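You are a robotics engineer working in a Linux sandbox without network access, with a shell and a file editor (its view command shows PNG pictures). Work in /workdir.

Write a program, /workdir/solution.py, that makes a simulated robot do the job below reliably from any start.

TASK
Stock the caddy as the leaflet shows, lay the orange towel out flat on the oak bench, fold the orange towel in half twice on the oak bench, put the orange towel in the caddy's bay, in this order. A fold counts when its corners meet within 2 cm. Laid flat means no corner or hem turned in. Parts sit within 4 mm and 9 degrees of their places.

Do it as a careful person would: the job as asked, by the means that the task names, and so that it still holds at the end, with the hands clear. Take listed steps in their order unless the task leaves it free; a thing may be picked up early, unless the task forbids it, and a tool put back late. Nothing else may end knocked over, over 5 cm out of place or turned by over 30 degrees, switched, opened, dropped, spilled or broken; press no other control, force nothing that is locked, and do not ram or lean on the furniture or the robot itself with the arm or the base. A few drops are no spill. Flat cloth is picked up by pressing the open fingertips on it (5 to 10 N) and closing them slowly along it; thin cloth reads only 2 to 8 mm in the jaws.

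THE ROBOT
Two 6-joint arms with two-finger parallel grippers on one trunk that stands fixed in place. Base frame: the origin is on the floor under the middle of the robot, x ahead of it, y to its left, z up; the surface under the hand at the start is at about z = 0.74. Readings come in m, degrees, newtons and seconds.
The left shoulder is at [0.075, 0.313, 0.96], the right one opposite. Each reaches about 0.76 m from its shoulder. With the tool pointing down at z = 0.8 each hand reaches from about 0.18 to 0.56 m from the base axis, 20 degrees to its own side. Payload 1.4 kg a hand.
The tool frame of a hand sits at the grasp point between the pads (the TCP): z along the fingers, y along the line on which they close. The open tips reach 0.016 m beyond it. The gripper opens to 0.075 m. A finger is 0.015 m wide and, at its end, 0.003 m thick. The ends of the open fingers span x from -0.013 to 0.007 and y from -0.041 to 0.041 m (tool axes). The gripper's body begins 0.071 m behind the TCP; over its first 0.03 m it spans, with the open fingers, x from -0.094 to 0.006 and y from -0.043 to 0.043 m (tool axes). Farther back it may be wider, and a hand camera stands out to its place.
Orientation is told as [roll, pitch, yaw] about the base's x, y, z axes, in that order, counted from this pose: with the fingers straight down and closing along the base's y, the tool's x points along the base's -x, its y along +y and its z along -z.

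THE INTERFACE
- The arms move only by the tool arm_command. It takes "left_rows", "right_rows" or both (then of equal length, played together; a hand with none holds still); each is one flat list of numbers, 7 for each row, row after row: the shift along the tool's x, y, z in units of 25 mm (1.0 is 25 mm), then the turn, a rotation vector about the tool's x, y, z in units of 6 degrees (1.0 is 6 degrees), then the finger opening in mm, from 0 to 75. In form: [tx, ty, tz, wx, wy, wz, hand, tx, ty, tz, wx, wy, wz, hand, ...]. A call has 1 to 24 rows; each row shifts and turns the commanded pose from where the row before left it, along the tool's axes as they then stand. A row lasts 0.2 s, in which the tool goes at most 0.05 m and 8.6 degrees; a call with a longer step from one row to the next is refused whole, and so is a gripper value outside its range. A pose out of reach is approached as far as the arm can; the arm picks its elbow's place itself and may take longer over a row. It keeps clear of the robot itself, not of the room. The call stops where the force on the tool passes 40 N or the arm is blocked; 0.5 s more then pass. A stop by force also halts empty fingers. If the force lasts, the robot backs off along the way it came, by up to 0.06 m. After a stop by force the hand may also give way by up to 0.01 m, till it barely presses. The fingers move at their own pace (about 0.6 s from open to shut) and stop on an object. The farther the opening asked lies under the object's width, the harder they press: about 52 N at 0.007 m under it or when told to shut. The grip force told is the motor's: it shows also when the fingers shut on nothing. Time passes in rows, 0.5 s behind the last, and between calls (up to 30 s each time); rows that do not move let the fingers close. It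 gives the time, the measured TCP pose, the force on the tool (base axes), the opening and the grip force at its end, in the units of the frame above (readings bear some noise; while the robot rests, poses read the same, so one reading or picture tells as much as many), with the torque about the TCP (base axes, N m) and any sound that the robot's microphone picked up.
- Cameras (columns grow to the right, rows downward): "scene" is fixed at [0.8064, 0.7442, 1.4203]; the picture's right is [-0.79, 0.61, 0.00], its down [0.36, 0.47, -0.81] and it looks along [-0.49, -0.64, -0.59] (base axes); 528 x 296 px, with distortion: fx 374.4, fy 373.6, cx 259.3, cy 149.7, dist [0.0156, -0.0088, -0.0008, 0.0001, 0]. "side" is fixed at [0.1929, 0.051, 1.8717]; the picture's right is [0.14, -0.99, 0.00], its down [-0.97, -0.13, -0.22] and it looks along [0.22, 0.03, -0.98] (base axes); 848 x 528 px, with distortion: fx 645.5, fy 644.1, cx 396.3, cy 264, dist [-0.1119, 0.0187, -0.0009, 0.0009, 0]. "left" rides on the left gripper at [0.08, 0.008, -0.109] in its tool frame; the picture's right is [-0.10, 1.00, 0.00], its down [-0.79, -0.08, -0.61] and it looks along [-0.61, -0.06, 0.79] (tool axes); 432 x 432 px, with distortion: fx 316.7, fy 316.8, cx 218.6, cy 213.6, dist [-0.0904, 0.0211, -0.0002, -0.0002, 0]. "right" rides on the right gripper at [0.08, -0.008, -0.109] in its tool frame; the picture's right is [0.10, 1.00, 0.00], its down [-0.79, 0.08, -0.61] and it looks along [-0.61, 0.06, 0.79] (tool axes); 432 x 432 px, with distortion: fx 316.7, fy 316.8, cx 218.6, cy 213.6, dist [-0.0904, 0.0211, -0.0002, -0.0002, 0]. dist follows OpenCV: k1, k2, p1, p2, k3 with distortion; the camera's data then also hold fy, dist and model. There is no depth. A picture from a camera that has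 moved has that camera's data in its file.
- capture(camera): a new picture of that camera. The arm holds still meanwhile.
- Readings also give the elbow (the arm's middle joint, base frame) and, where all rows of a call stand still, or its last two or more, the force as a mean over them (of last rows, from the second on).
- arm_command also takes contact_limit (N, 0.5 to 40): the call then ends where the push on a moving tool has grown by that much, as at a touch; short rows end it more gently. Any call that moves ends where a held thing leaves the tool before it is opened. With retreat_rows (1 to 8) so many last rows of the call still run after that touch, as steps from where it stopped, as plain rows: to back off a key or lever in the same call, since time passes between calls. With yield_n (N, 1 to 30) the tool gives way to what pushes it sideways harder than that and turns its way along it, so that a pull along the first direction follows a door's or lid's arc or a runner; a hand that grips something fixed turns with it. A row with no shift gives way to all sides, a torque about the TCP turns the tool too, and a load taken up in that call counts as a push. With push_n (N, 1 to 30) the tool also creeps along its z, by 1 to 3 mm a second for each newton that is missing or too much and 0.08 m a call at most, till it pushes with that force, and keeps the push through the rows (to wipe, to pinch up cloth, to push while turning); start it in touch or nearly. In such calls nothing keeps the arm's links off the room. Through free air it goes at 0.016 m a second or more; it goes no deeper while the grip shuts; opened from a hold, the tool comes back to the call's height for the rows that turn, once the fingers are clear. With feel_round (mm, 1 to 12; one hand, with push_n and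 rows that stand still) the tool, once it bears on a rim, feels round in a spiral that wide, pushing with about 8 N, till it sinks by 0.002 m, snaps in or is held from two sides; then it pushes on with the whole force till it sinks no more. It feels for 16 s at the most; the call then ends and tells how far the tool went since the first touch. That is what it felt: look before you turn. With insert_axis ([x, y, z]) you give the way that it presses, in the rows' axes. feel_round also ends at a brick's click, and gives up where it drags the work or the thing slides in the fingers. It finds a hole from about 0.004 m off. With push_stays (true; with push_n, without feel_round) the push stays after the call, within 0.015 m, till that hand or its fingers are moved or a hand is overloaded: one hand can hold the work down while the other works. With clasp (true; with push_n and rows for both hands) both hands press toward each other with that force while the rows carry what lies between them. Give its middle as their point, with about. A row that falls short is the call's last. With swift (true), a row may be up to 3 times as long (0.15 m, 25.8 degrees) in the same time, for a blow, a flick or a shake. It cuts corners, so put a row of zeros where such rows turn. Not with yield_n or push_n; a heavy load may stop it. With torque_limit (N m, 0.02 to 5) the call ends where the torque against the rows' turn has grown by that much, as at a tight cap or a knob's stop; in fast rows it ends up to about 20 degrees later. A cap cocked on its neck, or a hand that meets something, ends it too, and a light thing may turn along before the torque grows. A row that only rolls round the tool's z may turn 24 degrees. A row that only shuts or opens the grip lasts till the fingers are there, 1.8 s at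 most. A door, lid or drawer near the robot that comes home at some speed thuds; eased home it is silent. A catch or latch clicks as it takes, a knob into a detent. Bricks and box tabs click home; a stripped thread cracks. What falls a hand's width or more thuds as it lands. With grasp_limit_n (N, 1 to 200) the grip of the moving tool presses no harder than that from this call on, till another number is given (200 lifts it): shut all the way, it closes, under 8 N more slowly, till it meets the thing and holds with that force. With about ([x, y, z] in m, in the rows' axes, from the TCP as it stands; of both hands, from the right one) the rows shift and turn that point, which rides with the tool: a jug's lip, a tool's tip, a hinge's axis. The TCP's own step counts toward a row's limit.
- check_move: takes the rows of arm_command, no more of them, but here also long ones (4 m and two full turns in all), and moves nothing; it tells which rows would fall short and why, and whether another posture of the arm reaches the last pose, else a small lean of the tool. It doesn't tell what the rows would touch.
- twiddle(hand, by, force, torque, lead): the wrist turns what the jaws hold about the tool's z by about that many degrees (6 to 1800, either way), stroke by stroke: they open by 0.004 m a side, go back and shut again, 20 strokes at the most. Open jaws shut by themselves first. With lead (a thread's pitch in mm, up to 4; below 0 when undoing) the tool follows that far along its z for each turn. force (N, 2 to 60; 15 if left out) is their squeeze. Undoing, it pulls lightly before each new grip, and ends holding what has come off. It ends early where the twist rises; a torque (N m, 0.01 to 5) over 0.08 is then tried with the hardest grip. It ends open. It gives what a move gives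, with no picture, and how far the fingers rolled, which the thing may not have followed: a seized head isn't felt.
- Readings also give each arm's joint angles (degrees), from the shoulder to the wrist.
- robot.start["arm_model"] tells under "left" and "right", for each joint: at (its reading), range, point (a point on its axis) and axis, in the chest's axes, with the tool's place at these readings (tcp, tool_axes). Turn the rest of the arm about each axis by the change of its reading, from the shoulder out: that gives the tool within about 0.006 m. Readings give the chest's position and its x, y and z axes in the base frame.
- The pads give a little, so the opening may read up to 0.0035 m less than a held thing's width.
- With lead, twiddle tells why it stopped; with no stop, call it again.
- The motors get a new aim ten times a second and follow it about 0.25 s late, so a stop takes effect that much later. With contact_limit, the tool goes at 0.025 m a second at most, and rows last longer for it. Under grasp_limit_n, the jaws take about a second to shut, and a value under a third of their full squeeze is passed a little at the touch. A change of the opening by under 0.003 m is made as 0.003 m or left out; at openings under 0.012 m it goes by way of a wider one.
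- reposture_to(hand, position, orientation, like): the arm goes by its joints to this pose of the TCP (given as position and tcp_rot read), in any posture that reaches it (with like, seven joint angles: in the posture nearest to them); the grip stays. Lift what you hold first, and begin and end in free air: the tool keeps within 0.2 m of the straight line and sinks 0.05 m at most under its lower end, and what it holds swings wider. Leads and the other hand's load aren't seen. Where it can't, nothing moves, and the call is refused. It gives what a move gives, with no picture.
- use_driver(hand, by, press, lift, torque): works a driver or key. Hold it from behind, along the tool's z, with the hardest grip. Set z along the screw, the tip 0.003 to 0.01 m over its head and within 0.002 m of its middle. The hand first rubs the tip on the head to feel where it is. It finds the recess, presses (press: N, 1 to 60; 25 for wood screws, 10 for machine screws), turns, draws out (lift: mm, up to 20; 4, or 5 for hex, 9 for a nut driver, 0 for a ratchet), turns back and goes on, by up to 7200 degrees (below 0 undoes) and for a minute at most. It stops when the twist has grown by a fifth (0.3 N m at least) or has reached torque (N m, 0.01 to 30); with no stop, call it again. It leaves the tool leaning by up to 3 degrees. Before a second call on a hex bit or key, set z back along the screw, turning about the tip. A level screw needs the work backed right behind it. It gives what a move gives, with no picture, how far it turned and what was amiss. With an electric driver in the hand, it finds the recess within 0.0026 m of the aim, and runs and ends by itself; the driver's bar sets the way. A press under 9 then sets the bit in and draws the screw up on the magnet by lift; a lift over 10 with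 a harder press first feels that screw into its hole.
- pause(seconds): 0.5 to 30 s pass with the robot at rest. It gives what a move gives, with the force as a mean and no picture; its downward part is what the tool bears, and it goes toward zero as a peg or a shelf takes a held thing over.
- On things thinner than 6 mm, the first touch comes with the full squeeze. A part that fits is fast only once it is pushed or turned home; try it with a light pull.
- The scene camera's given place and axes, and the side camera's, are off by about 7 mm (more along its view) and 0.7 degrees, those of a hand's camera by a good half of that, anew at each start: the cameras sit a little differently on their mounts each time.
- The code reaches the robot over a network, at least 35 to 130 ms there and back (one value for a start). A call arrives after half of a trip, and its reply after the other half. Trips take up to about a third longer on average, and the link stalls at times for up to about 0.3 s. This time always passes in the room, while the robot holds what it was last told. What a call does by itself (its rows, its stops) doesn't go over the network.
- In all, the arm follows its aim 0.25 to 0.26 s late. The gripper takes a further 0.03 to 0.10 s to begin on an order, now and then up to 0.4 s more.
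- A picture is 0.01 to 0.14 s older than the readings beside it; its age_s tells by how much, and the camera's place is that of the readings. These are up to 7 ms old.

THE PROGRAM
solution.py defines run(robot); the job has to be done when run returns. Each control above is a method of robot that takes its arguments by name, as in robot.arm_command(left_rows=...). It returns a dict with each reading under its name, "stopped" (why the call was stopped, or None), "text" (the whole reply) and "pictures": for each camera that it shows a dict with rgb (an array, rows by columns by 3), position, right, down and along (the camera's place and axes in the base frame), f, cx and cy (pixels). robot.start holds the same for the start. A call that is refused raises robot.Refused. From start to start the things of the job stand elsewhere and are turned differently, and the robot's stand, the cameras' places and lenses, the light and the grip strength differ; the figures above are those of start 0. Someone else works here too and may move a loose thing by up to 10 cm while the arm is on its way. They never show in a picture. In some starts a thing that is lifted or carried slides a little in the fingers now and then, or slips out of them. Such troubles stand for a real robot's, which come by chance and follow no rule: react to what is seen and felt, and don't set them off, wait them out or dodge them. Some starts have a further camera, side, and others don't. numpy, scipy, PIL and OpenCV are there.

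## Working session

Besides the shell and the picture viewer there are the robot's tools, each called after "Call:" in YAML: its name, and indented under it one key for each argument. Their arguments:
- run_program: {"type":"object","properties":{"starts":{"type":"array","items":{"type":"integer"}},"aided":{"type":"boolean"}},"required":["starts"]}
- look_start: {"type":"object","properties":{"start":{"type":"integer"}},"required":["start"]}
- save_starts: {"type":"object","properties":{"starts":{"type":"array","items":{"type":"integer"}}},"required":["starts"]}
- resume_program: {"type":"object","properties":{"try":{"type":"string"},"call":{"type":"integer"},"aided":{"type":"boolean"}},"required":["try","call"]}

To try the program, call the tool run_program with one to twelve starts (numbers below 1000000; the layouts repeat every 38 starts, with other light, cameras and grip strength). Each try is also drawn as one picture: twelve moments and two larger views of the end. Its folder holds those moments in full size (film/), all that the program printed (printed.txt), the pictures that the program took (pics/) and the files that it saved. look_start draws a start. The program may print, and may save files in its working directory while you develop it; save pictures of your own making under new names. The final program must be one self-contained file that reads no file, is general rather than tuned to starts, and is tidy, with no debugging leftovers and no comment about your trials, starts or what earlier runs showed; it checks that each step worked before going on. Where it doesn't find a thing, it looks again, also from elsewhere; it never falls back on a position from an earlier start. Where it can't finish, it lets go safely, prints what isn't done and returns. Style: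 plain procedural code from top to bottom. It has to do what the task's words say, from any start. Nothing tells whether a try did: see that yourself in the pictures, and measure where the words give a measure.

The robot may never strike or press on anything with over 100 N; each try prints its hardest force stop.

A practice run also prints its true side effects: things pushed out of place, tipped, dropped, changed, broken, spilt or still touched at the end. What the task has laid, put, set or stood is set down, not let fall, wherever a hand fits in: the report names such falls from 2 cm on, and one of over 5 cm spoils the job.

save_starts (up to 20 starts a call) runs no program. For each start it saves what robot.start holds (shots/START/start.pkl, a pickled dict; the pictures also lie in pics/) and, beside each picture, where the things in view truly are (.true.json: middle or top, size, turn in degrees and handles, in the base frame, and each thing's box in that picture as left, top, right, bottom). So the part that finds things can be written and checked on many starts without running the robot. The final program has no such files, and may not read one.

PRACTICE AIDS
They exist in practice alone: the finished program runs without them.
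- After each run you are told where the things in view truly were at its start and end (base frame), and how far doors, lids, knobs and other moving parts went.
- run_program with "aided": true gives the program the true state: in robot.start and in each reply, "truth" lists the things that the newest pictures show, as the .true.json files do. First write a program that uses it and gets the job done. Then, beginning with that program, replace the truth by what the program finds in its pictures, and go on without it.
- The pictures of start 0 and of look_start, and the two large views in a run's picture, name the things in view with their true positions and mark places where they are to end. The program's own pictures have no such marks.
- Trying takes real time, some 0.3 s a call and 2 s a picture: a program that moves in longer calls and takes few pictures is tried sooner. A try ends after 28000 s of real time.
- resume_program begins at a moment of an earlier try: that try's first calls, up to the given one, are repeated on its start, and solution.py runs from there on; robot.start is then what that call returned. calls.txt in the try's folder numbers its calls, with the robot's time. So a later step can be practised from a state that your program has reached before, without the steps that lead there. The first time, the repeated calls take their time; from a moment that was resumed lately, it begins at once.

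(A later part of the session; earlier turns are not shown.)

```bash
cd /workdir; sed -n 480,962p src/towel.py
```

```text
            state["things"]["tray"] = dict(tray, name="tray")
            return True
    return False


def slide_tray(goal):
    """The left hand takes the empty tray by the middle of a long wall and slides it to the goal."""
    for _ in range(3):
        tray = state["things"].pop("tray")
        shift, across = goal - tray["at"], tray["axes"][:, 1] * np.sign(tray["axes"][1, 1])
        wall = tray["at"] + (TRAY_HALF[1] - 0.003) * across + 0.007 * UP
        hold = best_of([np.array([*wall, bearing(across) - 90, tilt, 0]) for tilt in sorted(LOW_TILTS, key=abs)], lambda hold: (ease("left", hold), ease("left", shifted(hold, shift))))[1]
        state["things"]["tray"], state["grip"]["left"] = tray, 40.0
        travel("left", hold_pose(above(hold, 0.04)))
        lead([{"left": above(hold, 0.004)}], 0.008)
        settle("left", hold_pose(hold)[0], 0.0015)
        set_grip(["left"], 0.0, grasp_limit_n=200)
        log('tray held', width_now('left'), state['reply']['left_contact_force'])  #dev
        lead([{"left": shifted(hold_now("left"), shift + 0.001 * UP)}], 0.008, touching=True)
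        set_grip(["left"], 0.03)
        lead([{"left": above(hold_now("left"), 0.05)}], 0.01)
        tray["at"] = goal
        if see_tray() and np.linalg.norm(state["things"]["tray"]["at"] - goal) < 0.015:
            return True
    return False


def make_room():
    """Chooses the patch for the towel, and slides the tray aside if it leaves too little room."""
    seen = "tray" in state["things"] and see_tray()
    merit, *patch = best_patch()
    if seen and merit < GOOD - 0.5:
        tray = state["things"].pop("tray")
        better, *wider = best_patch()
        state["things"]["tray"] = tray
        if better > merit + 0.5:
            state["tray home"] = tray["at"]
            places = [tray["at"] + [0, y, 0] for y in np.arange(0.02, max(0.03, state["left end"] - 0.06 - tray["at"][1]), 0.01)]
            slide_tray(max(places, key=lambda at: min(gap_to_box(dict(tray, at=at), TRAY_HALF, TRAY_TOP, patch_points(*wider)).min(), 0.045)))
            merit, *patch = best_patch()
    log('patch', merit, patch)  #dev
    return patch


# ---------------------------------------------------------------- laying flat
# Two corners are pinched, and the towel is hung from them, drawn taut and led down a slope, so that its free end lands
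# first. From a heap that leaves a hem straight, and hung by a whole hem the towel lies flat.

CORNER_PINCHES = ((0.05, 0.008), (0.06, 0.012), (0.07, 0.014))
LEAST_SPAN = 0.2


def slope_to(middle, way):
    """The points of the slope on which a hanging towel is laid on the patch, clear of the leaflet and of the bench's edge."""
    top, foot = -0.19, 0.135
    if way[0] > 0.7:
        top = max(top, 0.235 - middle[0])
    if way[0] < -0.7:
        top = next((along for along in np.arange(top, -0.12, 0.005) if gaps(np.array([middle + along * way + side * cross(UP, way) for side in (-0.15, 0.15)]),
                                                                          ("bench", "towel", "tray", "caddy") + SUPPLIES).min() > 0.035), -0.12)
        foot = min(top + 0.325, middle[0] - max(state["front"] + 0.035, 0.25))
    return [middle + top * way + 0.337 * UP] + [middle + (top + part * (foot - top)) * way + (0.29 - 0.285 * part) * UP for part in (0, 0.25, 0.55, 0.88, 1)]


def plan_hanging(cloth, a, b, ahead, opening, margin):
    """The holds at these two corners, after their merit, and the way that the towel is then laid."""
    plans = [(-math.inf, None, None)]
    for corners, way in (({"left": b, "right": a}, ahead), ({"left": a, "right": b}, -ahead)):
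        yaw = bearing(corners["left"] - corners["right"]) - 90
        if abs(wrap(yaw - bearing(ahead))) < 115:
            merit, holds = best_station({hand: hold_options(hand, pinch_places(cloth, corners[hand], yaw - 12 * side, opening, margin), 15, LOW_TILTS, opening)
                                         for hand, side in SIDES.items()})
            plans.append((merit - 0.01 * abs(wrap(yaw - bearing(ahead))), holds, way))
    return max(plans, key=lambda plan: plan[0])


def hang_and_lay(holds, way, middle, ahead, opening):
    """Hangs the towel from the holds and lays it on the patch, the held hem facing that way."""
    chord, start = (holds["left"] - holds["right"])[:3], (holds["left"] + holds["right"])[:3] / 2
    span, turn = np.linalg.norm(chord), wrap(bearing(ahead) + 90 - bearing(chord))
    turns = {hand: np.clip(wrap(hold[3] + turn - bearing(ahead)), -50, 50) + bearing(ahead) - hold[3] for hand, hold in holds.items()}
    slope, left = slope_to(middle, way), cross(UP, ahead)

    def pair(point, width, part=1.0):
        return station({hand: np.array([*(point + side * width / 2 * heading(bearing(chord) + part * turn)), holds[hand][3] + part * turns[hand], 25, 0]) for hand, side in SIDES.items()})

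    pivot = np.array([0.42, 0.6 * middle[1], CLOTH_Z])
    done = carry([pair(start + min(1.0, 2 * part) * (pivot - start) + height * UP, span - 0.01 * part, part)
                  for part, height in ((0.0, 0.06), (0.25, 0.16), (0.5, 0.23), (0.75, 0.28), (1.0, 0.31))] + [pair(slope[0], span - 0.01)], EMPTY, 0.02)
    snap('hung', ('scene',))  #dev
    if done:
        top = pair(slope[0], span + 0.02)
        for wanted in np.arange(span, 0.45, 0.012):
            lead([{hand: shifted(top[hand], side * (wanted - span - 0.02) / 2 * left) for hand, side in SIDES.items()}], touching=True)
            taut = np.linalg.norm((hold_now("left") - hold_now("right"))[:3])
            log('span', round(wanted, 3), round(taut, 4), width_now('left'), width_now('right'))  #dev
            if wanted - taut > 0.011 or not has_cloth(holds, EMPTY):
                break
        snap('taut', ('scene',))  #dev
        done = carry([pair(point, min(taut, SIDE)) for point in slope[1:]], -1, 0.02)
        snap('lain', ('scene',))  #dev
    if done:
        release({hand: side * left for hand, side in SIDES.items()}, opening, 0.022, way)
    else:
        put_down(holds)
    note_towel(middle, ahead)


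def on_caddy(points):
    return gap_to_box(state["things"]["caddy"], CADDY_HALF, CADDY_TOP, points).min() < 0


def draw_out(cloth, facing, middle, opening, margin):
    """One hand takes the corner that faces this way and draws the towel out long across the patch. False if it catches nothing."""
    plans = []
    for turn in (0, 90, 180, 270):
        corner = cloth["outline"][np.argmax(cloth["outline"] @ heading(facing + turn))]
        corner = corner + (CADDY_FLOOR - BENCH_Z) * UP * on_caddy(corner[None])
        for hand in OTHER:
            merit, hold = hold_options(hand, pinch_places(cloth, corner, bearing(corner - ARM_BASE[hand]), opening, margin), 15, LOW_TILTS, opening)[0]
            plans.append((min(merit, 0.1 * merit) - 0.01 * turn, hand, hold))
    _, hand, hold = max(plans, key=lambda plan: plan[0])
    log('draw out', hand, hold.round(3))  #dev
    if not pinch({hand: hold}, opening, 8, np.zeros(3), THINNEST):
        return False
    way = heading(90 * SIDES[hand])
    points = [np.minimum(point, [1, 0.19 if hand == "right" else 1, 2]) for point in slope_to(np.array([0.42, *middle[1:]]), way)]
    slope = [np.array([*point, bearing(point - ARM_BASE[hand]), 20, 0]) for point in points]
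    lifted = [shifted(hold, part * (slope[0] - hold)[:3] * [1, 1, 0] + height * UP) for part, height in ((0, 0.08), (0.1, 0.22), (0.3, 0.32))]
    if carry([station({hand: step}) for step in lifted + slope], EMPTY, 0.02):
        release({hand: way}, opening)
    else:
        put_down([hand])
    note_towel(middle)
    return True


def corner_pairs(cloth, facing, shunned):
    """Pairs of corners to hang the towel by, after their faults: whole hems, best the far one, and the outermost corners to each side.

    Those that face the shunned way are the worse by its length."""
    pairs = [(fault + np.interp(cross(unit(b - a), UP)[0], (-1, 0, 1), (2, 4, 0)), a, b) for fault, a, b in whole_hems(cloth)]
    points = np.array([corner["at"] for corner in corners_of(cloth)] if len(corners_of(cloth)) > 2 else cloth["outline"])
    for quarter in range(4):
        ends = [points[np.argmax(points @ np.array([heading(facing + 90 * quarter + side) for side in (-wide, wide)]).T, axis=0)] for wide in (45, 65, 85)]
        pairs += [(11 + 2 * quarter, a, b) for a, b in ends if np.linalg.norm(b - a) > LEAST_SPAN][:1]
    return sorted(((fault + np.linalg.norm(shunned) * (cross(unit(b - a), UP) @ unit(shunned) > 0.7), a, b) for fault, a, b in pairs), key=lambda pair: pair[0])


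def plan_laying(cloth, facing, shunned, missed, ahead, opening, margin):
    """The best holds to hang the towel by, and the way to lay it, or None if the hands can't well take any. Pairs that were missed come last."""
    plans = []
    for fault, a, b in corner_pairs(cloth, facing, shunned):
        fault += 4 * sum(np.linalg.norm((a + b) / 2 - place) < 0.04 for place in missed[1:])
        if not plans or 0.3 * GOOD - fault > max(plan[0] for plan in plans):
            merit, holds, way = plan_hanging(cloth, a, b, ahead, opening, margin)
            plans += [(min(merit, 0.3 * merit) - fault, holds, way)] * bool(merit > -5)
            log('pair', round(fault, 1), a[:2].round(3), b[:2].round(3), round(merit, 1), holds and {h[0]: v[[0, 1, 3, 4]].round(3).tolist() for h, v in holds.items()})  #dev
    return max(plans, key=lambda plan: plan[0], default=(0, None, None))[1:]


def is_ready(cloth, middle, ahead, passes):
    """Whether the towel lies flat on its patch, with room round it to be folded. Less is asked with each pass that was made."""
    planned, room = (gaps(points, ("bench", "towel", "leaflet")).min() for points in (patch_points(middle, ahead), cloth["outline"]))
    log('room', round(planned, 3), round(room, 3), round(cloth["outline"][:, 0].min() - state["front"], 3))  #dev
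    return (is_flat(cloth) and cloth["area"] > (1.008 - 0.003 * passes) * SIDE ** 2 and np.linalg.norm(cloth["middle"] - middle) < 0.04
            and room > min(planned - 0.01, 0.024) - 0.002 * passes and cloth["outline"][:, 0].min() > state["front"] - 0.012 - 0.002 * passes
            and all(room_for(hand, hold, PINCHES[1]["opening"]) > 0 for hand, hold in far_holds(cloth, PINCHES[1]).items()))


def pinch_top_layer(hand, hold):
    """Pinches the upper of two layers alone: wider where the jaws catch nothing, narrower where they catch both. Gives what pinch gives."""
    opening = 0.04
    for _ in range(4):
        felt = pinch({hand: hold}, opening, 7, np.zeros(3), THINNEST)
        log('top layer', hand, opening, width_now(hand))  #dev
        if felt and width_now(hand) < 0.0058:
            return felt
        if felt:
            log('THICK')  #dev
            release({hand: np.zeros(3)}, opening)
        opening += -0.005 if felt else 0.004
    return {}


def open_strip(cloth, middle, ahead):
    """Hangs the once folded towel by the near corners of its top layer alone, and lays it on the patch."""
    box, felt = box_of(cloth), {}
    first = int(np.argmin(box[:, 0] + np.roll(box[:, 0], -1)))
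    merit, holds, way = plan_hanging(cloth, box[first], box[(first + 1) % 4], ahead, 0.044, 0.014)
    log('open strip', round(merit, 1), holds)  #dev
    for hand, hold in holds.items() if merit > -5 else ():
        felt.update(pinch_top_layer(hand, hold))
        if hand not in felt:
            break
    if len(felt) == 2:
        snap('pinched', ('scene',))  #dev
        hang_and_lay(felt, way, middle, ahead, 0.05)
    elif felt:
        release({hand: np.zeros(3) for hand in felt}, 0.044)


def lay_flat(middle, ahead):
    """Spreads the towel on the patch. Gives it as it is then seen, or None. The hem last held is shunned, the more so the less it has helped."""
    missed, held, opened, area, stalls = [], np.zeros(3), -9, 0.0, 0
    for count in range(20):
        cloth = see_towel()
        if not cloth or is_ready(cloth, middle, ahead, count):
            return cloth
        if not missed:
            stalls, area = (stalls + 1) * (cloth["area"] < min(area + 0.06 * SIDE ** 2, 0.9 * SIDE ** 2)), cloth["area"]
        if count > opened + 2 and shows_as(cloth, (0.13, 0.28), (0.2, 0.35), 0.9, 0.035):
            open_strip(cloth, middle, ahead)
            missed, held, opened = [], np.zeros(3), count
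            continue
        opening, margin = CORNER_PINCHES[len(missed) % 3]
        holds, way = plan_laying(cloth, 15 + 90 * (count - len(missed)), (6 + 8 * stalls) * held, missed, ahead, opening, margin)
        if not holds or len(missed) > 3 or cloth["area"] < 0.32 * SIDE ** 2:
            missed, held = [] if draw_out(cloth, 225 + 90 * (count - len(missed)), middle, opening, margin) else missed + [cloth["middle"]], np.zeros(3)
        elif felt := pinch(holds, opening, 8, np.zeros(3), THINNEST):
            snap('pinched', ('scene',))  #dev
            hang_and_lay(felt, way, middle, ahead, 0.05)
            missed, held = [], way
        else:
            missed.append((holds["left"] + holds["right"])[:3] / 2)
    return None


# ---------------------------------------------------------------- folding
# A hem is pinched across, with the outer finger on the bench just beyond it, so that only a curl stands in the jaws.
# It is carried over in an arc, and the hand leans on to lay that curl out flat.

PLY = 0.006
# The three legs of a hem's way: rows of the part of the way and the height above its end.
ARC = (((0.14, 0.045), (0.37, 0.08), (0.63, 0.08), (0.84, 0.05)), ((0.97, 0.012),), ((1.0, 0.0),))
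# By the number of layers: the opening, the push, how far beyond the hem the outer fingertip stands, at what level and how much
# lower than the inner one, how far the hand leans over as it closes, and the least that the shut jaws read when they hold them all.
PINCHES = {1: {"opening": 0.048, "push": 7, "beyond": 0.005, "level": BENCH_Z, "step": 0.0035, "scoop": 0, "least": THINNEST},
           2: {"opening": 0.054, "push": 12, "beyond": 0.006, "level": BENCH_Z, "step": 0.0075, "scoop": 0, "least": 0.0035},
           4: {"opening": 0.074, "push": 12, "beyond": 0.008, "level": BENCH_Z, "step": 0.013, "scoop": 32, "least": 0.0135}}


def leaning(yaw, way, angle):
    """The lean that lays the hand over toward the way."""
    return -angle * float(heading(yaw + 90) @ way)


def edge_options(hand, cloth, points, outward, twists, how):
    """Holds across the towel's edge at one of these points and with one of these twists, the first liked best."""
    opening, places = how["opening"], []
    for rank, point in enumerate(points):
        edge = point + np.clip(depth_in(cloth, [point])[0], -0.01, 0.01) * outward
        for order, twist in enumerate(twists):
            out = heading(bearing(outward) + twist)
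            middle = np.array([*(edge + (how["beyond"] / (out @ outward) - opening / 2) * out)[:2], how["level"] + how["step"] / 2])
            places += [(0.8 * rank + 0.6 * order, middle, yaw, leaning(yaw, out, math.degrees(how["step"] / opening))) for yaw in wrap(bearing(out) + np.array([-90, 90]))]
    options = hold_options(hand, places, 10, LOW_TILTS, opening)
    return sorted(((merit - 0.15 * (how["scoop"] - scoop_for(hand, hold, opening, -outward, how["scoop"])), hold) for merit, hold in options), key=lambda option: -option[0])


def pinch_hem(holds, inward, how):
    return pinch(holds, how["opening"], how["push"], inward, how["least"], how["scoop"])


def mirrored(vector, way):
    return vector - 2 * (vector @ way) * way


def arc(holds, ends, way, parts):
    """The stations on which the hands carry a hem over to the ends, turning and leaning with it."""
    stations = []
    for part, height in parts:
        wishes = {}
        for hand, hold in holds.items():
            yaw = hold[3] + part * wrap(bearing(mirrored(heading(hold[3]), way)) - hold[3])
            wishes[hand] = np.array([*(hold[:3] + part * (ends[hand] - hold[:3]) + height * UP), yaw, min(hold[4], 20), leaning(yaw, way, 35 * part)])
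        stations.append(station(wishes))
    return stations


def edges_at(corner, outward, aside, farther=False):
    """Stretches of the two edges that meet in this corner, rows of two ends and the way outward. Those farther off, if asked for, come first."""
    near = [(corner - 0.008 * aside, corner - 0.05 * aside, outward), (corner - 0.006 * outward, corner - 0.036 * outward, aside)]
    across = corner - (SIDE / 2 + 0.003) * aside
    return [(corner - 0.05 * aside, corner - 0.12 * aside, outward), (across - 0.006 * outward, across - 0.036 * outward, -aside)] * farther + near


def lay_hem(holds, ends, way, how, edges):
    """Carries the held hem to lie at the ends, and lets go of it. Twice on the way each hand looks at the edges that it is to meet, and follows them.

    Gives how far these had moved, or None if the hem was lost."""
    moved = {hand: np.zeros(3) for hand in holds}
    for parts, step, most in zip(ARC, (0.015, 0.01, 0.006), (0.04, 0.008, 0)):
        stations = arc(holds, {hand: end + moved[hand] for hand, end in ends.items()}, way, parts)
        if not carry(stations, 0.6 * how["least"], step):
            return put_down(holds)
        for hand in holds if most else ():
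            view, change = look(hand), np.zeros(3)
            for start, end, outward in edges[hand]:
                change += edge_shift(view, start + moved[hand] + change, end + moved[hand] + change, outward) * outward
            moved[hand] += np.clip(change, -most, most)
        if most: snap('over' if most > 0.02 else 'low', ('scene',))  #dev
    for hand, hold in stations[-1].items():
        settle(hand, hold_pose(off_trunk(hand, hold))[0], 0.002)
        log('down', hand, np.round(hold_now(hand), 4), np.round(hold, 4), moved[hand].round(4))  #dev
    snap('down', ('scene',))  #dev
    release({hand: way for hand in holds}, how["opening"] + 0.012, 0.03, rise=0.006 * (len(holds) > 1))
    return moved


def sides_of(cloth):
    """Of the flat towel, for each hand: the near corner, the far corner and the way outward to that side; and the way from far to near."""
    box = box_of(cloth)
    near, far = (dict(zip(("right", "left"), sorted(part, key=lambda corner: corner[1]))) for part in np.split(box[np.argsort(box[:, 0])], 2))
    return near, far, {hand: unit(far[hand] - far[OTHER[hand]]) for hand in far}, unit(sum(near.values()) - sum(far.values()))


def far_holds(cloth, how):
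    """The holds across the far corners of the flat towel."""
    _, far, outward, way = sides_of(cloth)
    merit, holds = best_station({hand: edge_options(hand, cloth, far[hand] - np.outer((0.01, 0.025, 0.045), outward[hand]), -way, side * np.array([45, 37, 55, 30]), how)
                                 for hand, side in SIDES.items()})
    log('far', round(merit, 1), holds)  #dev
    return holds


def fold_once(cloth, misses):
    """Both hands take the far corners and lay them on the near ones. Gives where these then lie, or None.

    The top layer is laid a little to the right: it is the inner one of the second fold, and then comes out longer on the left.
    A thick curl in the left jaws opens out to the left, which is allowed for."""
    near, far, outward, way = sides_of(cloth)
    how = dict(PINCHES[1], opening=PINCHES[1]["opening"] + 0.006 * misses)
    log('fold1')  #dev
    holds = pinch_hem(far_holds(cloth, how), way, how)
    if not holds:
        return None
    log('holds', holds); snap('1pinched', ('scene',))  #dev
    curl = 0.007 * (width_now("left") > 0.0031)
    aims = {"left": 0.004 * way + (0.004 + curl) * outward["right"], "right": 0.010 * way + (0.010 + curl) * outward["right"]}
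    ends = {hand: np.append((near[hand] + mirrored(hold[:3] - far[hand], way) + aims[hand])[:2], hold[2] + 2 * PLY) for hand, hold in holds.items()}
    note_towel(cloth["middle"] + SIDE / 4 * way, way, (SIDE / 4, SIDE / 2))
    moved = lay_hem(holds, ends, way, how, {hand: edges_at(corner, way, outward[hand]) for hand, corner in near.items()})
    return moved and {hand: corner + moved[hand] - 0.002 * (way + outward[hand]) for hand, corner in near.items()}


def fold_again(cloth, corners, misses):
    """One hand takes the strip's left end, near its loose corners, and lays these on the corners at its right end.

    Gives the outer corner of the lower half, in a list, or None."""
    (taken, (_, leftward)), (met, ways) = corner_of(cloth, heading(180)), corner_of(cloth, heading(-90))
    way, near, plans = unit(met - taken), ways[1], []
    (upper, _), (lower, outer) = bounds(corners["left"], ways), bounds(corners["right"], ways)
    how = dict(PINCHES[2], opening=PINCHES[2]["opening"] + 0.006 * misses)
    for hand in OTHER:
        merit, hold = edge_options(hand, cloth, taken - np.outer((0.042, 0.06, 0.078), near), leftward, (0, -12, 12), how)[0]
        ends = [(0.06 * (30 - lean), met + mirrored(hold[:3] - taken, way) + 0.025 * UP, hold[3], leaning(hold[3], way, lean)) for lean in (30, 15, 0)]
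        plans.append((min(merit, hold_options(hand, ends, 10, LOW_TILTS)[0][0]) + (hand == "left"), hand, hold))
    log('fold2', how['opening'], [(round(p[0], 1), p[1], p[2].round(3)) for p in plans])  #dev
    _, hand, hold = max(plans, key=lambda plan: plan[0])
    park(OTHER[hand])
    holds = pinch_hem({hand: hold}, way, how)
    if not holds:
        return None
    log('holds', holds); snap('2pinched', ('scene',))  #dev
    note_towel(cloth["middle"] + SIDE / 4 * way, way, (SIDE / 4, SIDE / 4))
    state["hems"], outer[2] = way, BENCH_Z + PLY
    end = lower + mirrored(holds[hand][:3] - upper, way) - 0.003 * way + 0.002 * near
    moved = lay_hem(holds, {hand: np.append(end[:2], holds[hand][2] + 4 * PLY)}, way, how, {hand: edges_at(outer, way, near, True)})
    return moved and [outer + moved[hand] - 0.002 * (way + near)]


# ---------------------------------------------------------------- stowing
# The folded towel is pinched across the side where its four hems lie, so that none of them can slide. It hangs from there,
# is carried over the supplies and led down a ramp into the bay, so that its last fold lands first.

HANGING = 0.16
RAMP = ((0.0, 0.19), (-0.08, 0.17), (-0.085, 0.135), (-0.04, 0.085), (0.005, 0.04), (0.02, 0.024))


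def bay_middle():
    caddy = state["things"]["caddy"]
    return np.array([*(caddy["at"] + caddy["axes"][:, :2] @ BAY_MIDDLE[:2])[:2], CADDY_FLOOR])


def hem_options(cloth):
    """The right hand's holds across the four hems of the folded towel, and the way that these face."""
    corner, (outward, near) = corner_of(cloth, state["hems"])
    return edge_options("right", cloth, [corner - 0.078 * near], outward, (0,), PINCHES[4]), outward


def shove(cloth):
    """Sets the open fingers on the folded towel and slides it to the left, away from the supplies."""
    start, shift = np.array([*cloth["middle"][:2], BENCH_Z + PINCHES[4]["step"]]), 0.09 * heading(90)
    options = [(hand, np.array([*start, yaw, tilt, 0])) for yaw in (0, -20, 20, -40, 40) for tilt in sorted(LOW_TILTS, key=abs) for hand in ("right", "left")]
    hand, hold = best_of(options, lambda option: (ease(option[0], shifted(option[1], part * shift), 0.07) for part in (0, 1)))[1]
    log('shove', hand, hold.round(3))  #dev
    park(OTHER[hand])
    if touch_down(hand, hold, 0.07, 5):
        rub({hand: [shifted(hold_now(hand), part * shift) for part in np.linspace(0, 1, 16)[1:]]}, 5)
        note_towel(start + shift, half=(SIDE / 4, SIDE / 4))
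    lead([{hand: above(hold_now(hand), 0.05)}], 0.008)


def ramp_into_bay(hold, turn, way, aside):
    """The holds on the ramp, after their merit. Each keeps the tilt with which the towel was taken as far as the arm's reach lets it."""
    merits, ramp = [], []
    for ahead, height in RAMP:
        steps = [np.array([*(bay_middle() + ahead * way + aside * cross(UP, way) + height * UP), hold[3] + turn, hold[4] + more, 0]) for more in (0, 6, -6, 12, -12, 21, 30)]
        merit, step = best_of(steps, lambda step: [min(GOOD, merit + 2, 4 * merit + 2) - (0.06 + 0.003 / height) * abs(step[4] - hold[4])
                                                   for merit in [ease("right", step, PINCHES[4]["opening"] if height < 0.03 else 0.04)]])
        merits.append(merit)
        ramp.append(step)
    return min(merits), ramp


def plan_stowing(cloth):
    """The right hand's way with the folded towel: the holds from its hems up, those on the ramp, and the way that the hems face now and then."""
    (options, outward), along, plans = hem_options(cloth), bearing(state["things"]["caddy"]["axes"][:, 0]), []
    for merit, hold in options:
        lifted = [shifted(hold, height * UP - back * outward) * [1, 1, 1, 1, 1, 0] for back, height in ((0.03, 0.08), (0.05, 0.17))]
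        merit, aside = min(merit, 2 * ease("right", lifted[-1]) + 4), (hold[:3] - box_of(cloth).mean(0)) @ cross(UP, outward)
        for quarter in range(4):
            way = heading(along + 90 * quarter)
            turn = wrap(bearing(way) - bearing(outward))
            if abs(turn) < 120 and merit + GOOD > max((plan[0] for plan in plans), default=-math.inf):
                least, ramp = ramp_into_bay(hold, turn, way, aside)
                plans.append((merit + least - 0.01 * abs(turn) - 2 * (quarter % 2), [hold] + lifted, ramp, way))
    merit, holds, ramp, way = max(plans, key=lambda plan: plan[0])
    log('stow', round(merit, 1), holds[0].round(3), way.round(2), ramp[-1].round(3), [step[4] for step in ramp])  #dev
    return holds, ramp, outward, way


def over_supplies(start, end):
    """The stations on which the hanging towel passes over the supplies that stand between these two holds."""
    line = np.linspace(start[:2], end[:2], 20)
    tops = [CADDY_FLOOR + HEIGHTS[name] for name in SUPPLIES if np.linalg.norm(line - hole_of(name)[:2], axis=1).min() < 0.125]
    return [station({"right": np.array([*point, max(tops) + HANGING, start[3], start[4], 0])}, (0, -15, 15, -30, 30, -50, 50)) for point in line[[0, 10, 19]]] if tops else []


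def stow(cloth, misses):
    """The right hand carries the twice folded towel into the caddy's bay. False if it doesn't catch all the layers."""
    (hold, *lifted), ramp, outward, way = plan_stowing(cloth)
    least = PINCHES[2]["least"]
    park("left")
    if not pinch_hem({"right": hold}, -outward, dict(PINCHES[4], least=PINCHES[4]["least"] - 0.002 * max(0, misses - 1))):
        return False
    snap('3pinched', ('scene',))  #dev
    done = carry([{"right": step} for step in lifted], least)
    snap('3up', ('scene',))  #dev
    done = done and carry(over_supplies(lifted[-1], ramp[0]) + [{"right": ramp[0]}], least, 0.02)
    if done and carry([{"right": step} for step in ramp[1:]], least, 0.01):
        snap('3down', ('scene',))  #dev
        release({"right": way}, PINCHES[4]["opening"])
        note_towel(bay_middle(), way, (SIDE / 4, SIDE / 4))
        state["hems"] = way
    else:
        put_down(["right"])
    return True


def see_stowed():
    """The towel as the right hand sees it in the bay, or None."""
    park("left")
    state["grip"]["right"] = 75.0
    views = [look_at("right", bay_middle(), turn, tilt, 0.33) for turn, tilt in ((0, -15), (-50, -10), (50, -10))]
    return cloth_map([view for view in views if view], bay_middle(), CADDY_FLOOR + 2 * PLY) if any(views) else None


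def in_bay(cloth):
    reach = np.abs(((cloth["outline"] - bay_middle()) @ state["things"]["caddy"]["axes"])[:, :2]).max(0)
    log('bay', (reach - BAY_HALF).round(3))  #dev
    return (reach < BAY_HALF + 0.006).all()


def is_strip(cloth):
    """Whether the towel shows as folded in half, corner on corner."""
    return shows_as(cloth, (0.144, SIDE - 0.017), (0.168, SIDE + 0.022)) and not creased(cloth, 0.026)


def is_packet(cloth):
    """Whether the towel shows as folded in half twice, corner on corner."""
    return shows_as(cloth, 0.135, 0.185) and not creased(cloth, 0.034)
```

```bash
cd /workdir; cat src/stock.py
```

```text
# ---------------------------------------------------------------- stocking the caddy

# Heights above its foot at which each supply may be gripped, the best first.
GRIP_HEIGHTS = {"yellow": (0.058, 0.066, 0.073), "white": (0.066, 0.076, 0.084), "red": (0.056, 0.064), "blue": (0.072, 0.082),
                "pink": (0.048, 0.056), "purple": (0.044, 0.054), "green": (0.044, 0.052, 0.058)}
GRIP_WIDTHS = {"yellow": 0.024, "white": 0.032, "red": 0.05, "blue": 0.036, "pink": 0.021, "purple": 0.027, "green": 0.052}
SOFT_GRIP = 25
TILTS = (-20, -10, 0, 10, 20, 30, 40, 50, 56, 61)


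def standing(name, foot):
    return {"name": name, "at": np.array(foot, float), "axes": np.eye(3)}


def in_tool(thing, pose):
    return dict(thing, at=(thing["at"] - pose[0]) @ pose[1], axes=pose[1].T @ thing["axes"])


def in_room(held, pose):
    return dict(held, at=pose[0] + pose[1] @ held["at"], axes=pose[1] @ held["axes"])


def open_for(name, spare):
    return min(0.075, 2 * max(r for _, r in ENVELOPES[name]) + spare)


def best_approach(hand, name, foot, tilt, height, spare, strain=0):
    """The best way for the hand to come to, or leave, the supply standing at foot: merit, pose, and the way back."""
    best, opening = (-1e9, None, None), open_for(name, spare)
    for turn in sorted(range(-105, 106, 15), key=abs):
        yaw = bearing(foot - ARM_BASE[hand]) + turn
        pose = foot + UP * height, tool_axes(yaw, tilt)
        reach = within_reach(hand, pose) + strain
        if reach < 0 or 12 + 4 - 0.03 * abs(turn) < best[0]:
            continue
        gap = clearance(hand, pose, opening, None, (name,))
        for back in (unit(UP - pose[1][:, 2]), UP, -pose[1][:, 2]):
            if 1000 * min(gap, 0.012) + 4 - 0.03 * abs(turn) <= best[0]:
                break
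            way_gap = min(clearance(hand, (pose[0] + d * back, pose[1]), opening, None, (name,)) for d in (0.025, 0.05, 0.08))
            way_reach = min(reach, *(within_reach(hand, (pose[0] + way, pose[1])) + strain for way in (0.08 * back, 0.035 * UP)))
            merit = 1000 * min(gap, way_gap, 0.012) + 0.5 * min(way_reach, 8) - 0.03 * abs(turn)
            if way_reach >= 0 and merit > best[0]:
                best = merit, pose, back
    return best


def plan_grip(hand, name, source, target, strain=0):
    """The tilt and height of grip that suit both ends of a carry: merit, and the approaches at both ends."""
    best = -1e9, None, None
    for tilt in TILTS:
        for rank, height in enumerate(GRIP_HEIGHTS[name]):
            body = gripper_balls(round(1000 * GRIP_WIDTHS[name]))[1]
            own_gap = (gap_to_supply(standing(name, np.zeros(3)), UP * height + body[:, :3] @ tool_axes(0, tilt).T) - body[:, 3]).min()
            eye = UP * height + tool_axes(0, tilt) @ state["mount"][hand][0]
            foot_out_of_sight = tilt - math.degrees(math.atan2(-eye[0] - GRIP_WIDTHS[name] / 2, eye[2] + 0.01)) + 10
            cost = 1.0 * rank + 0.04 * abs(tilt - 15) + 500 * max(0.0, 0.008 - own_gap) + 0.3 * max(0.0, foot_out_of_sight) * (hand == "right")
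            if own_gap < 0.002 or 16 - cost < best[0]:
                continue
            there = best_approach(hand, name, target, tilt, height, 0.012, strain)
            here = best_approach(hand, name, source, tilt, height, 0.02, strain) if there[0] - cost > best[0] else there
            if min(here[0], there[0]) - cost > best[0]:
                best = min(here[0], there[0]) - cost, here[1:], there[1:]
                log_plan = (tilt, height, round(here[0], 1), round(there[0], 1), round(own_gap, 4))  #dev
    log('plan', hand, name, round(best[0], 1), log_plan if best[1] else None)  #dev
    return best


def handover_spots(name):
    """Free places on the bench that both hands reach, the best first."""
    points = MAP_POINTS[::5, ::5].reshape(-1, 3)
    room = np.minimum(gaps(points + 0.005 * UP, ("bench", name)), 2 * (points[:, 0] - state["front"]))
    left, right = (np.linalg.norm((points - ARM_BASE[hand])[:, :2], axis=1) for hand in OTHER)
    merit = np.minimum(room, 0.09) - 0.6 * np.maximum(left - 0.45, 0) - 0.6 * np.maximum(right - 0.42, 0) - np.maximum(0.3 - right, 0) - np.maximum(0.3 - points[:, 0], 0)
    spots = []
    for k in np.argsort(-np.where(room > 0.035, merit, -9))[:200]:
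        if room[k] > 0.035 and all(np.linalg.norm(points[k] - other) > 0.07 for other in spots):
            spots.append(points[k])
    return spots[:5]


def see_held(hand, view):
    """Measures how the supply sits in the fingers, where it may have slid down; False if it isn't seen there."""
    held, (p, R) = state["held"][hand], view["tool"]
    expected, best = in_room(held, view["tool"]), None
    log('carried', held["name"], truth_of(expected), 'tool', np.round(np.degrees(rotvec(expected['axes']))[:2]), round(width_now(hand) * 1000, 1))  #dev
    pivot = cross(R[:, 1], expected["at"] - p)
    ways = np.array([[*(0.0007 * R[:, 0]), 0, 0, 0], [*(0.0007 * R[:, 2]), 0, 0, 0], [*(0.0007 * R[:, 1]), 0, 0, 0],
                     [*(0.008 * pivot), *(0.008 * R[:, 1])], [0, 0, 0, *(0.008 * unit(cross(R[:, 1], expected["axes"][:, 2])))]])
    others = list(state["things"].values())
    for drop in np.arange(0, 0.025, 0.004):
        seen = fit_thing(view, dict(expected, at=expected["at"] - drop * expected["axes"][:, 2]), np.vstack([ways, [*(-0.002 * (drop > 0) * UP), 0, 0, 0]]), others, (5, 3, 2.5))
        merit = seen["match"] - 0.15 * (drop > 0) if seen else 0.0
        if merit > (best[0] if best else 0.3):
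            best = merit, seen
    log('held', hand, held["name"], None if best is None else (round(best[1]["match"], 2), np.round((best[1]["at"] - expected["at"]) * 1000, 1)), truth_of(best[1]) if best else '')  #dev
    if best:
        state["held"][hand] = in_tool(dict(held, at=best[1]["at"], axes=best[1]["axes"]), view["tool"])
    return bool(best)


def holding(hand):
    return state["held"][hand] is not None and width_now(hand) > 0.4 * GRIP_WIDTHS[state["held"][hand]["name"]]


def look_closely(hand, name, R):
    """Looks at a supply from the side that the axes R come from. Gives it as seen, or forgets it."""
    known = state["things"][name]
    middle = known["at"] + 0.6 * HEIGHTS[name] * UP
    turn = wrap(bearing(R[:, 1]) - 90 - bearing(middle - ARM_BASE[hand]))
    for way in ((turn, min(20.0, math.degrees(math.asin(-R[2, 0]))), 0.24), (turn / 2, 5, 0.33), (-50 if turn > 0 else 50, 5, 0.3)):
        view = look_at(hand, middle, *way)
        seen = view and spot(view, name)
        log('pick', name, truth_of(seen) if seen else None)  #dev
        if seen:
            record(view, seen, 0.012)
            update(view)
            return seen
    del state["things"][name]
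    return None


def pick(hand, name, approach):
    """Takes the supply up; False if it wasn't where it had been, or wasn't caught."""
    (p, R), back = approach
    was = state["things"][name]["at"]
    state["grip"][hand] = 1000 * open_for(name, 0.02)
    seen = look_closely(hand, name, R)
    if not seen or np.linalg.norm((seen["at"] - was)[:2]) > 0.012:
        return False
    goal = seen["at"] + p - was, R
    if clearance(hand, goal, open_for(name, 0.02), None, (name,)) < 0:
        return False
    travel(hand, (goal[0] + 0.08 * back, R))
    view = look(hand)
    again = spot(view, name)
    if again and np.linalg.norm((again["at"] - seen["at"])[:2]) > 0.012:
        record(view, again)
        return False
    log('again', name, truth_of(again) if again else None)  #dev
    if again and again["whole"] > 0.6 * seen["whole"]:
        seen, goal = again, (again["at"] + p - was, R)
    slide(hand, goal, 0.016)
    settle(hand, goal[0], 0.0025)
    pose = tool_now(hand)
    if np.linalg.norm(pose[0] - goal[0]) > 0.012:
        slide(hand, (goal[0] + 0.08 * back, R))
        return False
    set_grip([hand], 0.0, grasp_limit_n=SOFT_GRIP if name == "red" else 200)
    held = in_tool(standing(name, seen["at"]), pose)
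    held["at"][1] = 0.0
    if name == "red":
        held["shown to"] = 0.027
    state["held"][hand] = held
    log('gripped', name, width_now(hand))  #dev
    del state["things"][name]
    if holding(hand):
        slide(hand, (tool_now(hand)[0] + 0.03 * UP, R), 0.01)
        if holding(hand):
            see_held(hand, look(hand))
            return True
    state["held"][hand], state["things"][name] = None, standing(name, seen["at"])
    set_grip([hand], open_for(name, 0.02))
    slide(hand, (goal[0] + 0.08 * back, R))
    return False


def carrying_pose(hand, foot, R):
    """The pose near the axes R at which the held supply stands upright with its foot there."""
    held = state["held"][hand]
    axis = R @ held["axes"][:, 2]
    R = rot(unit(cross(axis, UP)) * math.acos(min(1.0, axis[2]))) @ R
    return foot - R @ held["at"], R


def foot_now(hand):
    return in_room(state["held"][hand], tool_now(hand))["at"]


def let_go(hand, back):
    """Opens the fingers round the supply and draws the hand back."""
    thing = in_room(state["held"][hand], tool_now(hand))
    set_grip([hand], min(0.075, width_now(hand) + 0.006))
    set_grip([hand], open_for(thing["name"], 0.012))
    state["held"][hand] = None
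    state["things"][thing["name"]] = upright(thing)
    p, R = tool_now(hand)
    command({hand: straight(hand, (p, R), (p + 0.02 * back, R), 0.007) + straight(hand, (p + 0.02 * back, R), (p + 0.08 * back, R), 0.02)})


def lower(hand, level):
    """Lowers the held supply in small steps till it rests, near that level; False if it meets nothing."""
    owed = 0.0
    while holding(hand) and foot_now(hand)[2] > level - 0.012:
        step = 0.0025 if foot_now(hand)[2] < level + 0.01 else 0.004
        owed = max(0.0, 0.9 * owed + step + nudge(hand, step)[2])
        if owed > (0.0035 if foot_now(hand)[2] < level + 0.009 else 0.009):
            if abs(foot_now(hand)[2] - level) < 0.009:
                state["touches"][hand].append((joints_now(hand), state["held"][hand]["at"], level))
            return holding(hand)
    return False


def set_down(hand, foot, approach):
    """Stands the held supply on the bench."""
    (_, R), back = approach
    name = state["held"][hand]["name"]
    travel(hand, carrying_pose(hand, foot + 0.03 * UP, R))
    if not holding(hand):
        return False
    see_held(hand, look(hand))
    slide(hand, carrying_pose(hand, foot + 0.011 * UP, R), 0.005)
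    lower(hand, foot[2])
    if not holding(hand):
        return False
    log('down', name, np.round((foot_now(hand) - foot) * 1000, 1))  #dev
    let_go(hand, back)
    calibrate(2)
    view = look(hand)
    seen = spot(view, name)
    log('stood', name, truth_of(seen) if seen else None)  #dev
    if seen:
        record(view, seen, 0.0)
    else:
        del state["things"][name]
    return bool(seen)


def steer_in(hand, hole):
    """Steers the held supply's foot down into the hole in small steps; False if it comes to rest on the rim."""
    owed = 0.0
    for count in range(24):
        off = hole - foot_now(hand)
        if off[2] > 0.006 or owed > 0.0045 or not holding(hand):
            break
        aside = np.clip(off * [1, 1, 0], -0.003, 0.003) * (off[2] < 0.001 and owed < 0.003)
        step = 0.0005 if -0.0055 < off[2] < -0.002 and np.linalg.norm(aside) > 0.0009 and count < 12 else 0.0028
        went = nudge(hand, step, aside)
        owed = max(0.0, 0.9 * owed + step + went[2]) * (off[2] > -0.006)
    log('in', np.round((foot_now(hand) - hole) * 1000, 1), count)  #dev
    return holding(hand) and foot_now(hand)[2] < hole[2] - 0.005


def feel_in(hand, hole):
    """Feels round on the rim with the held supply till it sinks into the hole."""
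    play({hand: [STILL + [state["grip"][hand]]]}, push_n=4, feel_round=6, insert_axis=[float(x) for x in -state["aim"][hand][1][2]])
    log('feel', np.round((foot_now(hand) - hole) * 1000, 1), state['reply'][hand + '_contact_force'], state['reply']['stopped'], extra())  #dev
    relax(hand)
    return holding(hand) and foot_now(hand)[2] < hole[2] - 0.005


def sight_hole(hand, on_rim):
    """Looks at the held supply and its ring; gives where the ring is, or None. A supply that rests on the rim has a known height."""
    view, name = look(hand), state["held"][hand]["name"]
    if not on_rim:
        see_held(hand, view)
    carried = state["things"][name] = in_room(state["held"][hand], view["tool"])
    caddy = spot(view, "caddy")
    del state["things"][name]
    log('hover', name, truth_of(caddy) if caddy else None)  #dev
    if not caddy:
        return None
    record(view, caddy, 0.008)
    hole = hole_of(name, caddy)
    rise = hole[2] - carried["at"][2]
    if on_rim and abs(rise) < 0.005:
        sight = carried["at"] - view["t"]
        state["held"][hand] = in_tool(dict(carried, at=carried["at"] + sight * rise / min(sight[2], -0.1)), view["tool"])
        log('rim', name, round(rise * 1000, 1), np.round((foot_now(hand) - hole) * 1000, 1), true_miss(name))  #dev
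    return hole


def insert(hand, approach):
    """Stands the held supply in its ring."""
    (_, R), back = approach
    name = state["held"][hand]["name"]
    planned = hole_of(name)
    travel(hand, carrying_pose(hand, planned + 0.024 * UP, R))
    hole = sight_hole(hand, False) if holding(hand) else None
    if hole is None and holding(hand):
        view = look_at(hand, planned, 0, 15, 0.33)
        caddy = view and spot(view, "caddy")
        if caddy:
            record(view, caddy, 0.008)
        elif not look_for("caddy"):
            return False
        hole = hole_of(name)
        if np.linalg.norm(hole - planned) < 0.012:
            travel(hand, carrying_pose(hand, hole + 0.024 * UP, R))
    if not holding(hand) or np.linalg.norm(hole - planned) > 0.012:
        return False
    for _ in range(4):
        slide(hand, carrying_pose(hand, hole + 0.012 * UP, R), 0.004)
        if steer_in(hand, hole) or not holding(hand):
            break
        seen = sight_hole(hand, True)
        hole = hole if seen is None else seen
        if np.linalg.norm((foot_now(hand) - hole)[:2]) < 0.005 and feel_in(hand, hole):
            break
        slide(hand, carrying_pose(hand, hole + 0.022 * UP, R), 0.008)
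        seen = sight_hole(hand, False)
        hole = hole if seen is None else seen
    else:
        return False
    lower(hand, CADDY_FLOOR)
    log('floor', name, np.round((foot_now(hand) - hole) * 1000, 1))  #dev
    if not holding(hand):
        return False
    let_go(hand, back)
    state["stocked"].append(name)
    calibrate(2)
    place_stocked()
    return is_stocked(hand, name)


def is_stocked(hand, name):
    """Checks that the supply stands in its ring."""
    for turn in (None, 0, 50):
        view = look(hand) if turn is None else look_at(hand, hole_of(name) + 0.02 * UP, turn, 10, 0.27)
        seen = view and spot(view, name, 0.3, False)
        log('left in', name, true_miss(name), seen and (round(seen['match'], 2), round(seen['whole'], 2), np.round((seen["at"] - hole_of(name)) * 1000, 1)))  #dev
        if seen and np.linalg.norm((seen["at"] - hole_of(name))[:2]) < 0.006:
            return True
    state["stocked"].remove(name)
    del state["things"][name]
    return False


def look_for(name):
    """Looks for the caddy or a standing supply over the bench."""
    for outlooks in (OUTLOOKS, MORE_OUTLOOKS):
        for hand in OTHER:
            park(OTHER[hand])
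            side = np.sign(ARM_BASE[hand][1])
            for x, y, z, yaw, tilt in outlooks:
                travel(hand, (np.array([x, side * y, z]), tool_axes(side * yaw, tilt)))
                view = look(hand)
                seen = spot(view, name, 0.5)
                if seen:
                    log('found', name, truth_of(seen))  #dev
                    record(view, seen)
                    return True
    return False


def approach_holding(hand, foot):
    """The best way to bring the supply to foot, gripped as it is."""
    held = state["held"][hand]
    tilt = math.degrees(math.asin(np.clip(-held["axes"][0, 2], -1, 1)))
    return max((best_approach(hand, held["name"], foot, tilt, -held["at"] @ held["axes"][:, 2], 0.012, strain) for strain in (0, 3)), key=lambda way: way[0])


def put_aside(hand):
    """Stands the held supply on a free place of the bench."""
    name = state["held"][hand]["name"]
    ways = [(approach_holding(hand, place), place) for place in handover_spots(name)]
    (merit, *approach), place = max(ways, key=lambda way: way[0][0], default=((-1e9,), None))
    return merit > 0 and set_down(hand, place, approach)


def plan_handover(name, at, hole):
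    """A place on the bench to which the left hand can bring the supply and from which the right can stock it."""
    best = -3, None, None, None
    for strain in (0, 3, 6):
        for place in handover_spots(name):
            merit, here, there = plan_grip("left", name, at, place, strain)
            if merit > max(0, best[0] + strain / 2):
                merit = min(merit, plan_grip("right", name, place, hole, strain)[0])
            if merit > max(0, best[0] + strain / 2):
                best = merit - strain / 2, place, here, there
            if best[0] > 4:
                return best[1:]
    return best[1:]


def stock(name):
    """Brings one supply into its ring, by way of the bench where the right hand doesn't reach it well."""
    handed_over = False
    for _ in range(8):
        if name not in state["things"] and not look_for(name):
            return False
        at, hole = state["things"][name]["at"], hole_of(name) - 0.022 * UP
        must, merit = handed_over or at[1] < -0.2, -1e9
        for strain in (0, 4) if must else (0,) * int(np.linalg.norm((at - ARM_BASE["right"])[:2]) < 0.53):
            if merit < 4:
                merit, here, there = plan_grip("right", name, at, hole, strain)
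        if merit > (0 if must else 4):
            park("left")
            if pick("right", name, here):
                for _ in range(3):
                    if insert("right", there):
                        return True
                    if not holding("right"):
                        break
                    merit, *there = approach_holding("right", hole_of(name) - 0.022 * UP)
                    if merit < 2:
                        break
        else:
            park("right")
            place, here, there = plan_handover(name, at, hole)
            if place is None:
                return False
            handed_over = pick("left", name, here) and set_down("left", place, there)
        for hand in OTHER:
            if holding(hand):
                log('ASIDE', name, hand)  #dev
                put_aside(hand)
            if holding(hand):
                return False
            if state["held"][hand]:
                log('LOST', name, hand, state['reply']['text'][:300])  #dev
                state["held"][hand] = None
                set_grip([hand], 0.075)
    return False
```

```bash
cd /workdir; nproc; for r in $(ls runs | cut -d_ -f1 | uniq | tail -14); do n=$(ls -d runs/${r}_* | wc -l); echo -n "$r n=$n: "; for d in runs/${r}_*; do grep -h "END real" $d/log.txt 2>/dev/null | awk '{printf "%s/%s(%s) ", $1, $5, $7}'; done; echo; done
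```

```text
2
029 n=1: 486/335(3) 
030 n=1: 407/318(11) 
031 n=1: 459/471(13) 
032 n=1: 0/39(1) 
033 n=4: 1881/4147(124) 1426/2901(112) 1448/2986(118) 1572/3210(113) 
034 n=12: 1773/4652(140) 1777/4332(126) 1765/4589(120) 1774/4524(138) 1827/4712(141) 1793/4618(128) 1180/2369(92) 1826/4351(137) 1750/4563(121) 1437/3103(110) 1289/2533(110) 1190/2425(106) 
035 n=12: 208/401(33) 1755/3509(122) 1777/3376(132) 1294/2713(95) 1838/3820(138) 1581/3068(198) 1761/3750(174) 1742/3448(195) 1337/2867(115) 1773/3974(129) 1792/3918(133) 1326/2666(149) 
036 n=1: 
037 n=1: 
038 n=12: 1793/3291(85) 1759/3033(105) 1752/3298(84) 1768/3402(99) 1817/3533(93) 1805/3661(82) 1760/3246(92) 1821/3221(83) 565/782(36) 1785/3410(97) 1787/3520(94) 1778/3372(89) 
039 n=1: 127/214(17) 
040 n=3: 25/143(2) 14/128(2) 25/142(2) 
041 n=12: 2151/4286(103) 825/1216(59) 2114/3410(82) 2120/4434(103) 2117/4339(107) 2198/4832(102) 2146/4653(98) 2105/4563(92) 2140/4501(102) 2139/4262(103) 2165/4618(106) 2153/4877(116) 
042 n=12: 444/641(26) 2508/5590(122) 2377/4949(124) 2187/4941(118) 2526/5848(134) 2506/5647(138) 2642/5787(145) 2525/5545(131) 2439/5305(129) 2524/5746(138) 2580/5754(146) 2579/6091(131) 
```

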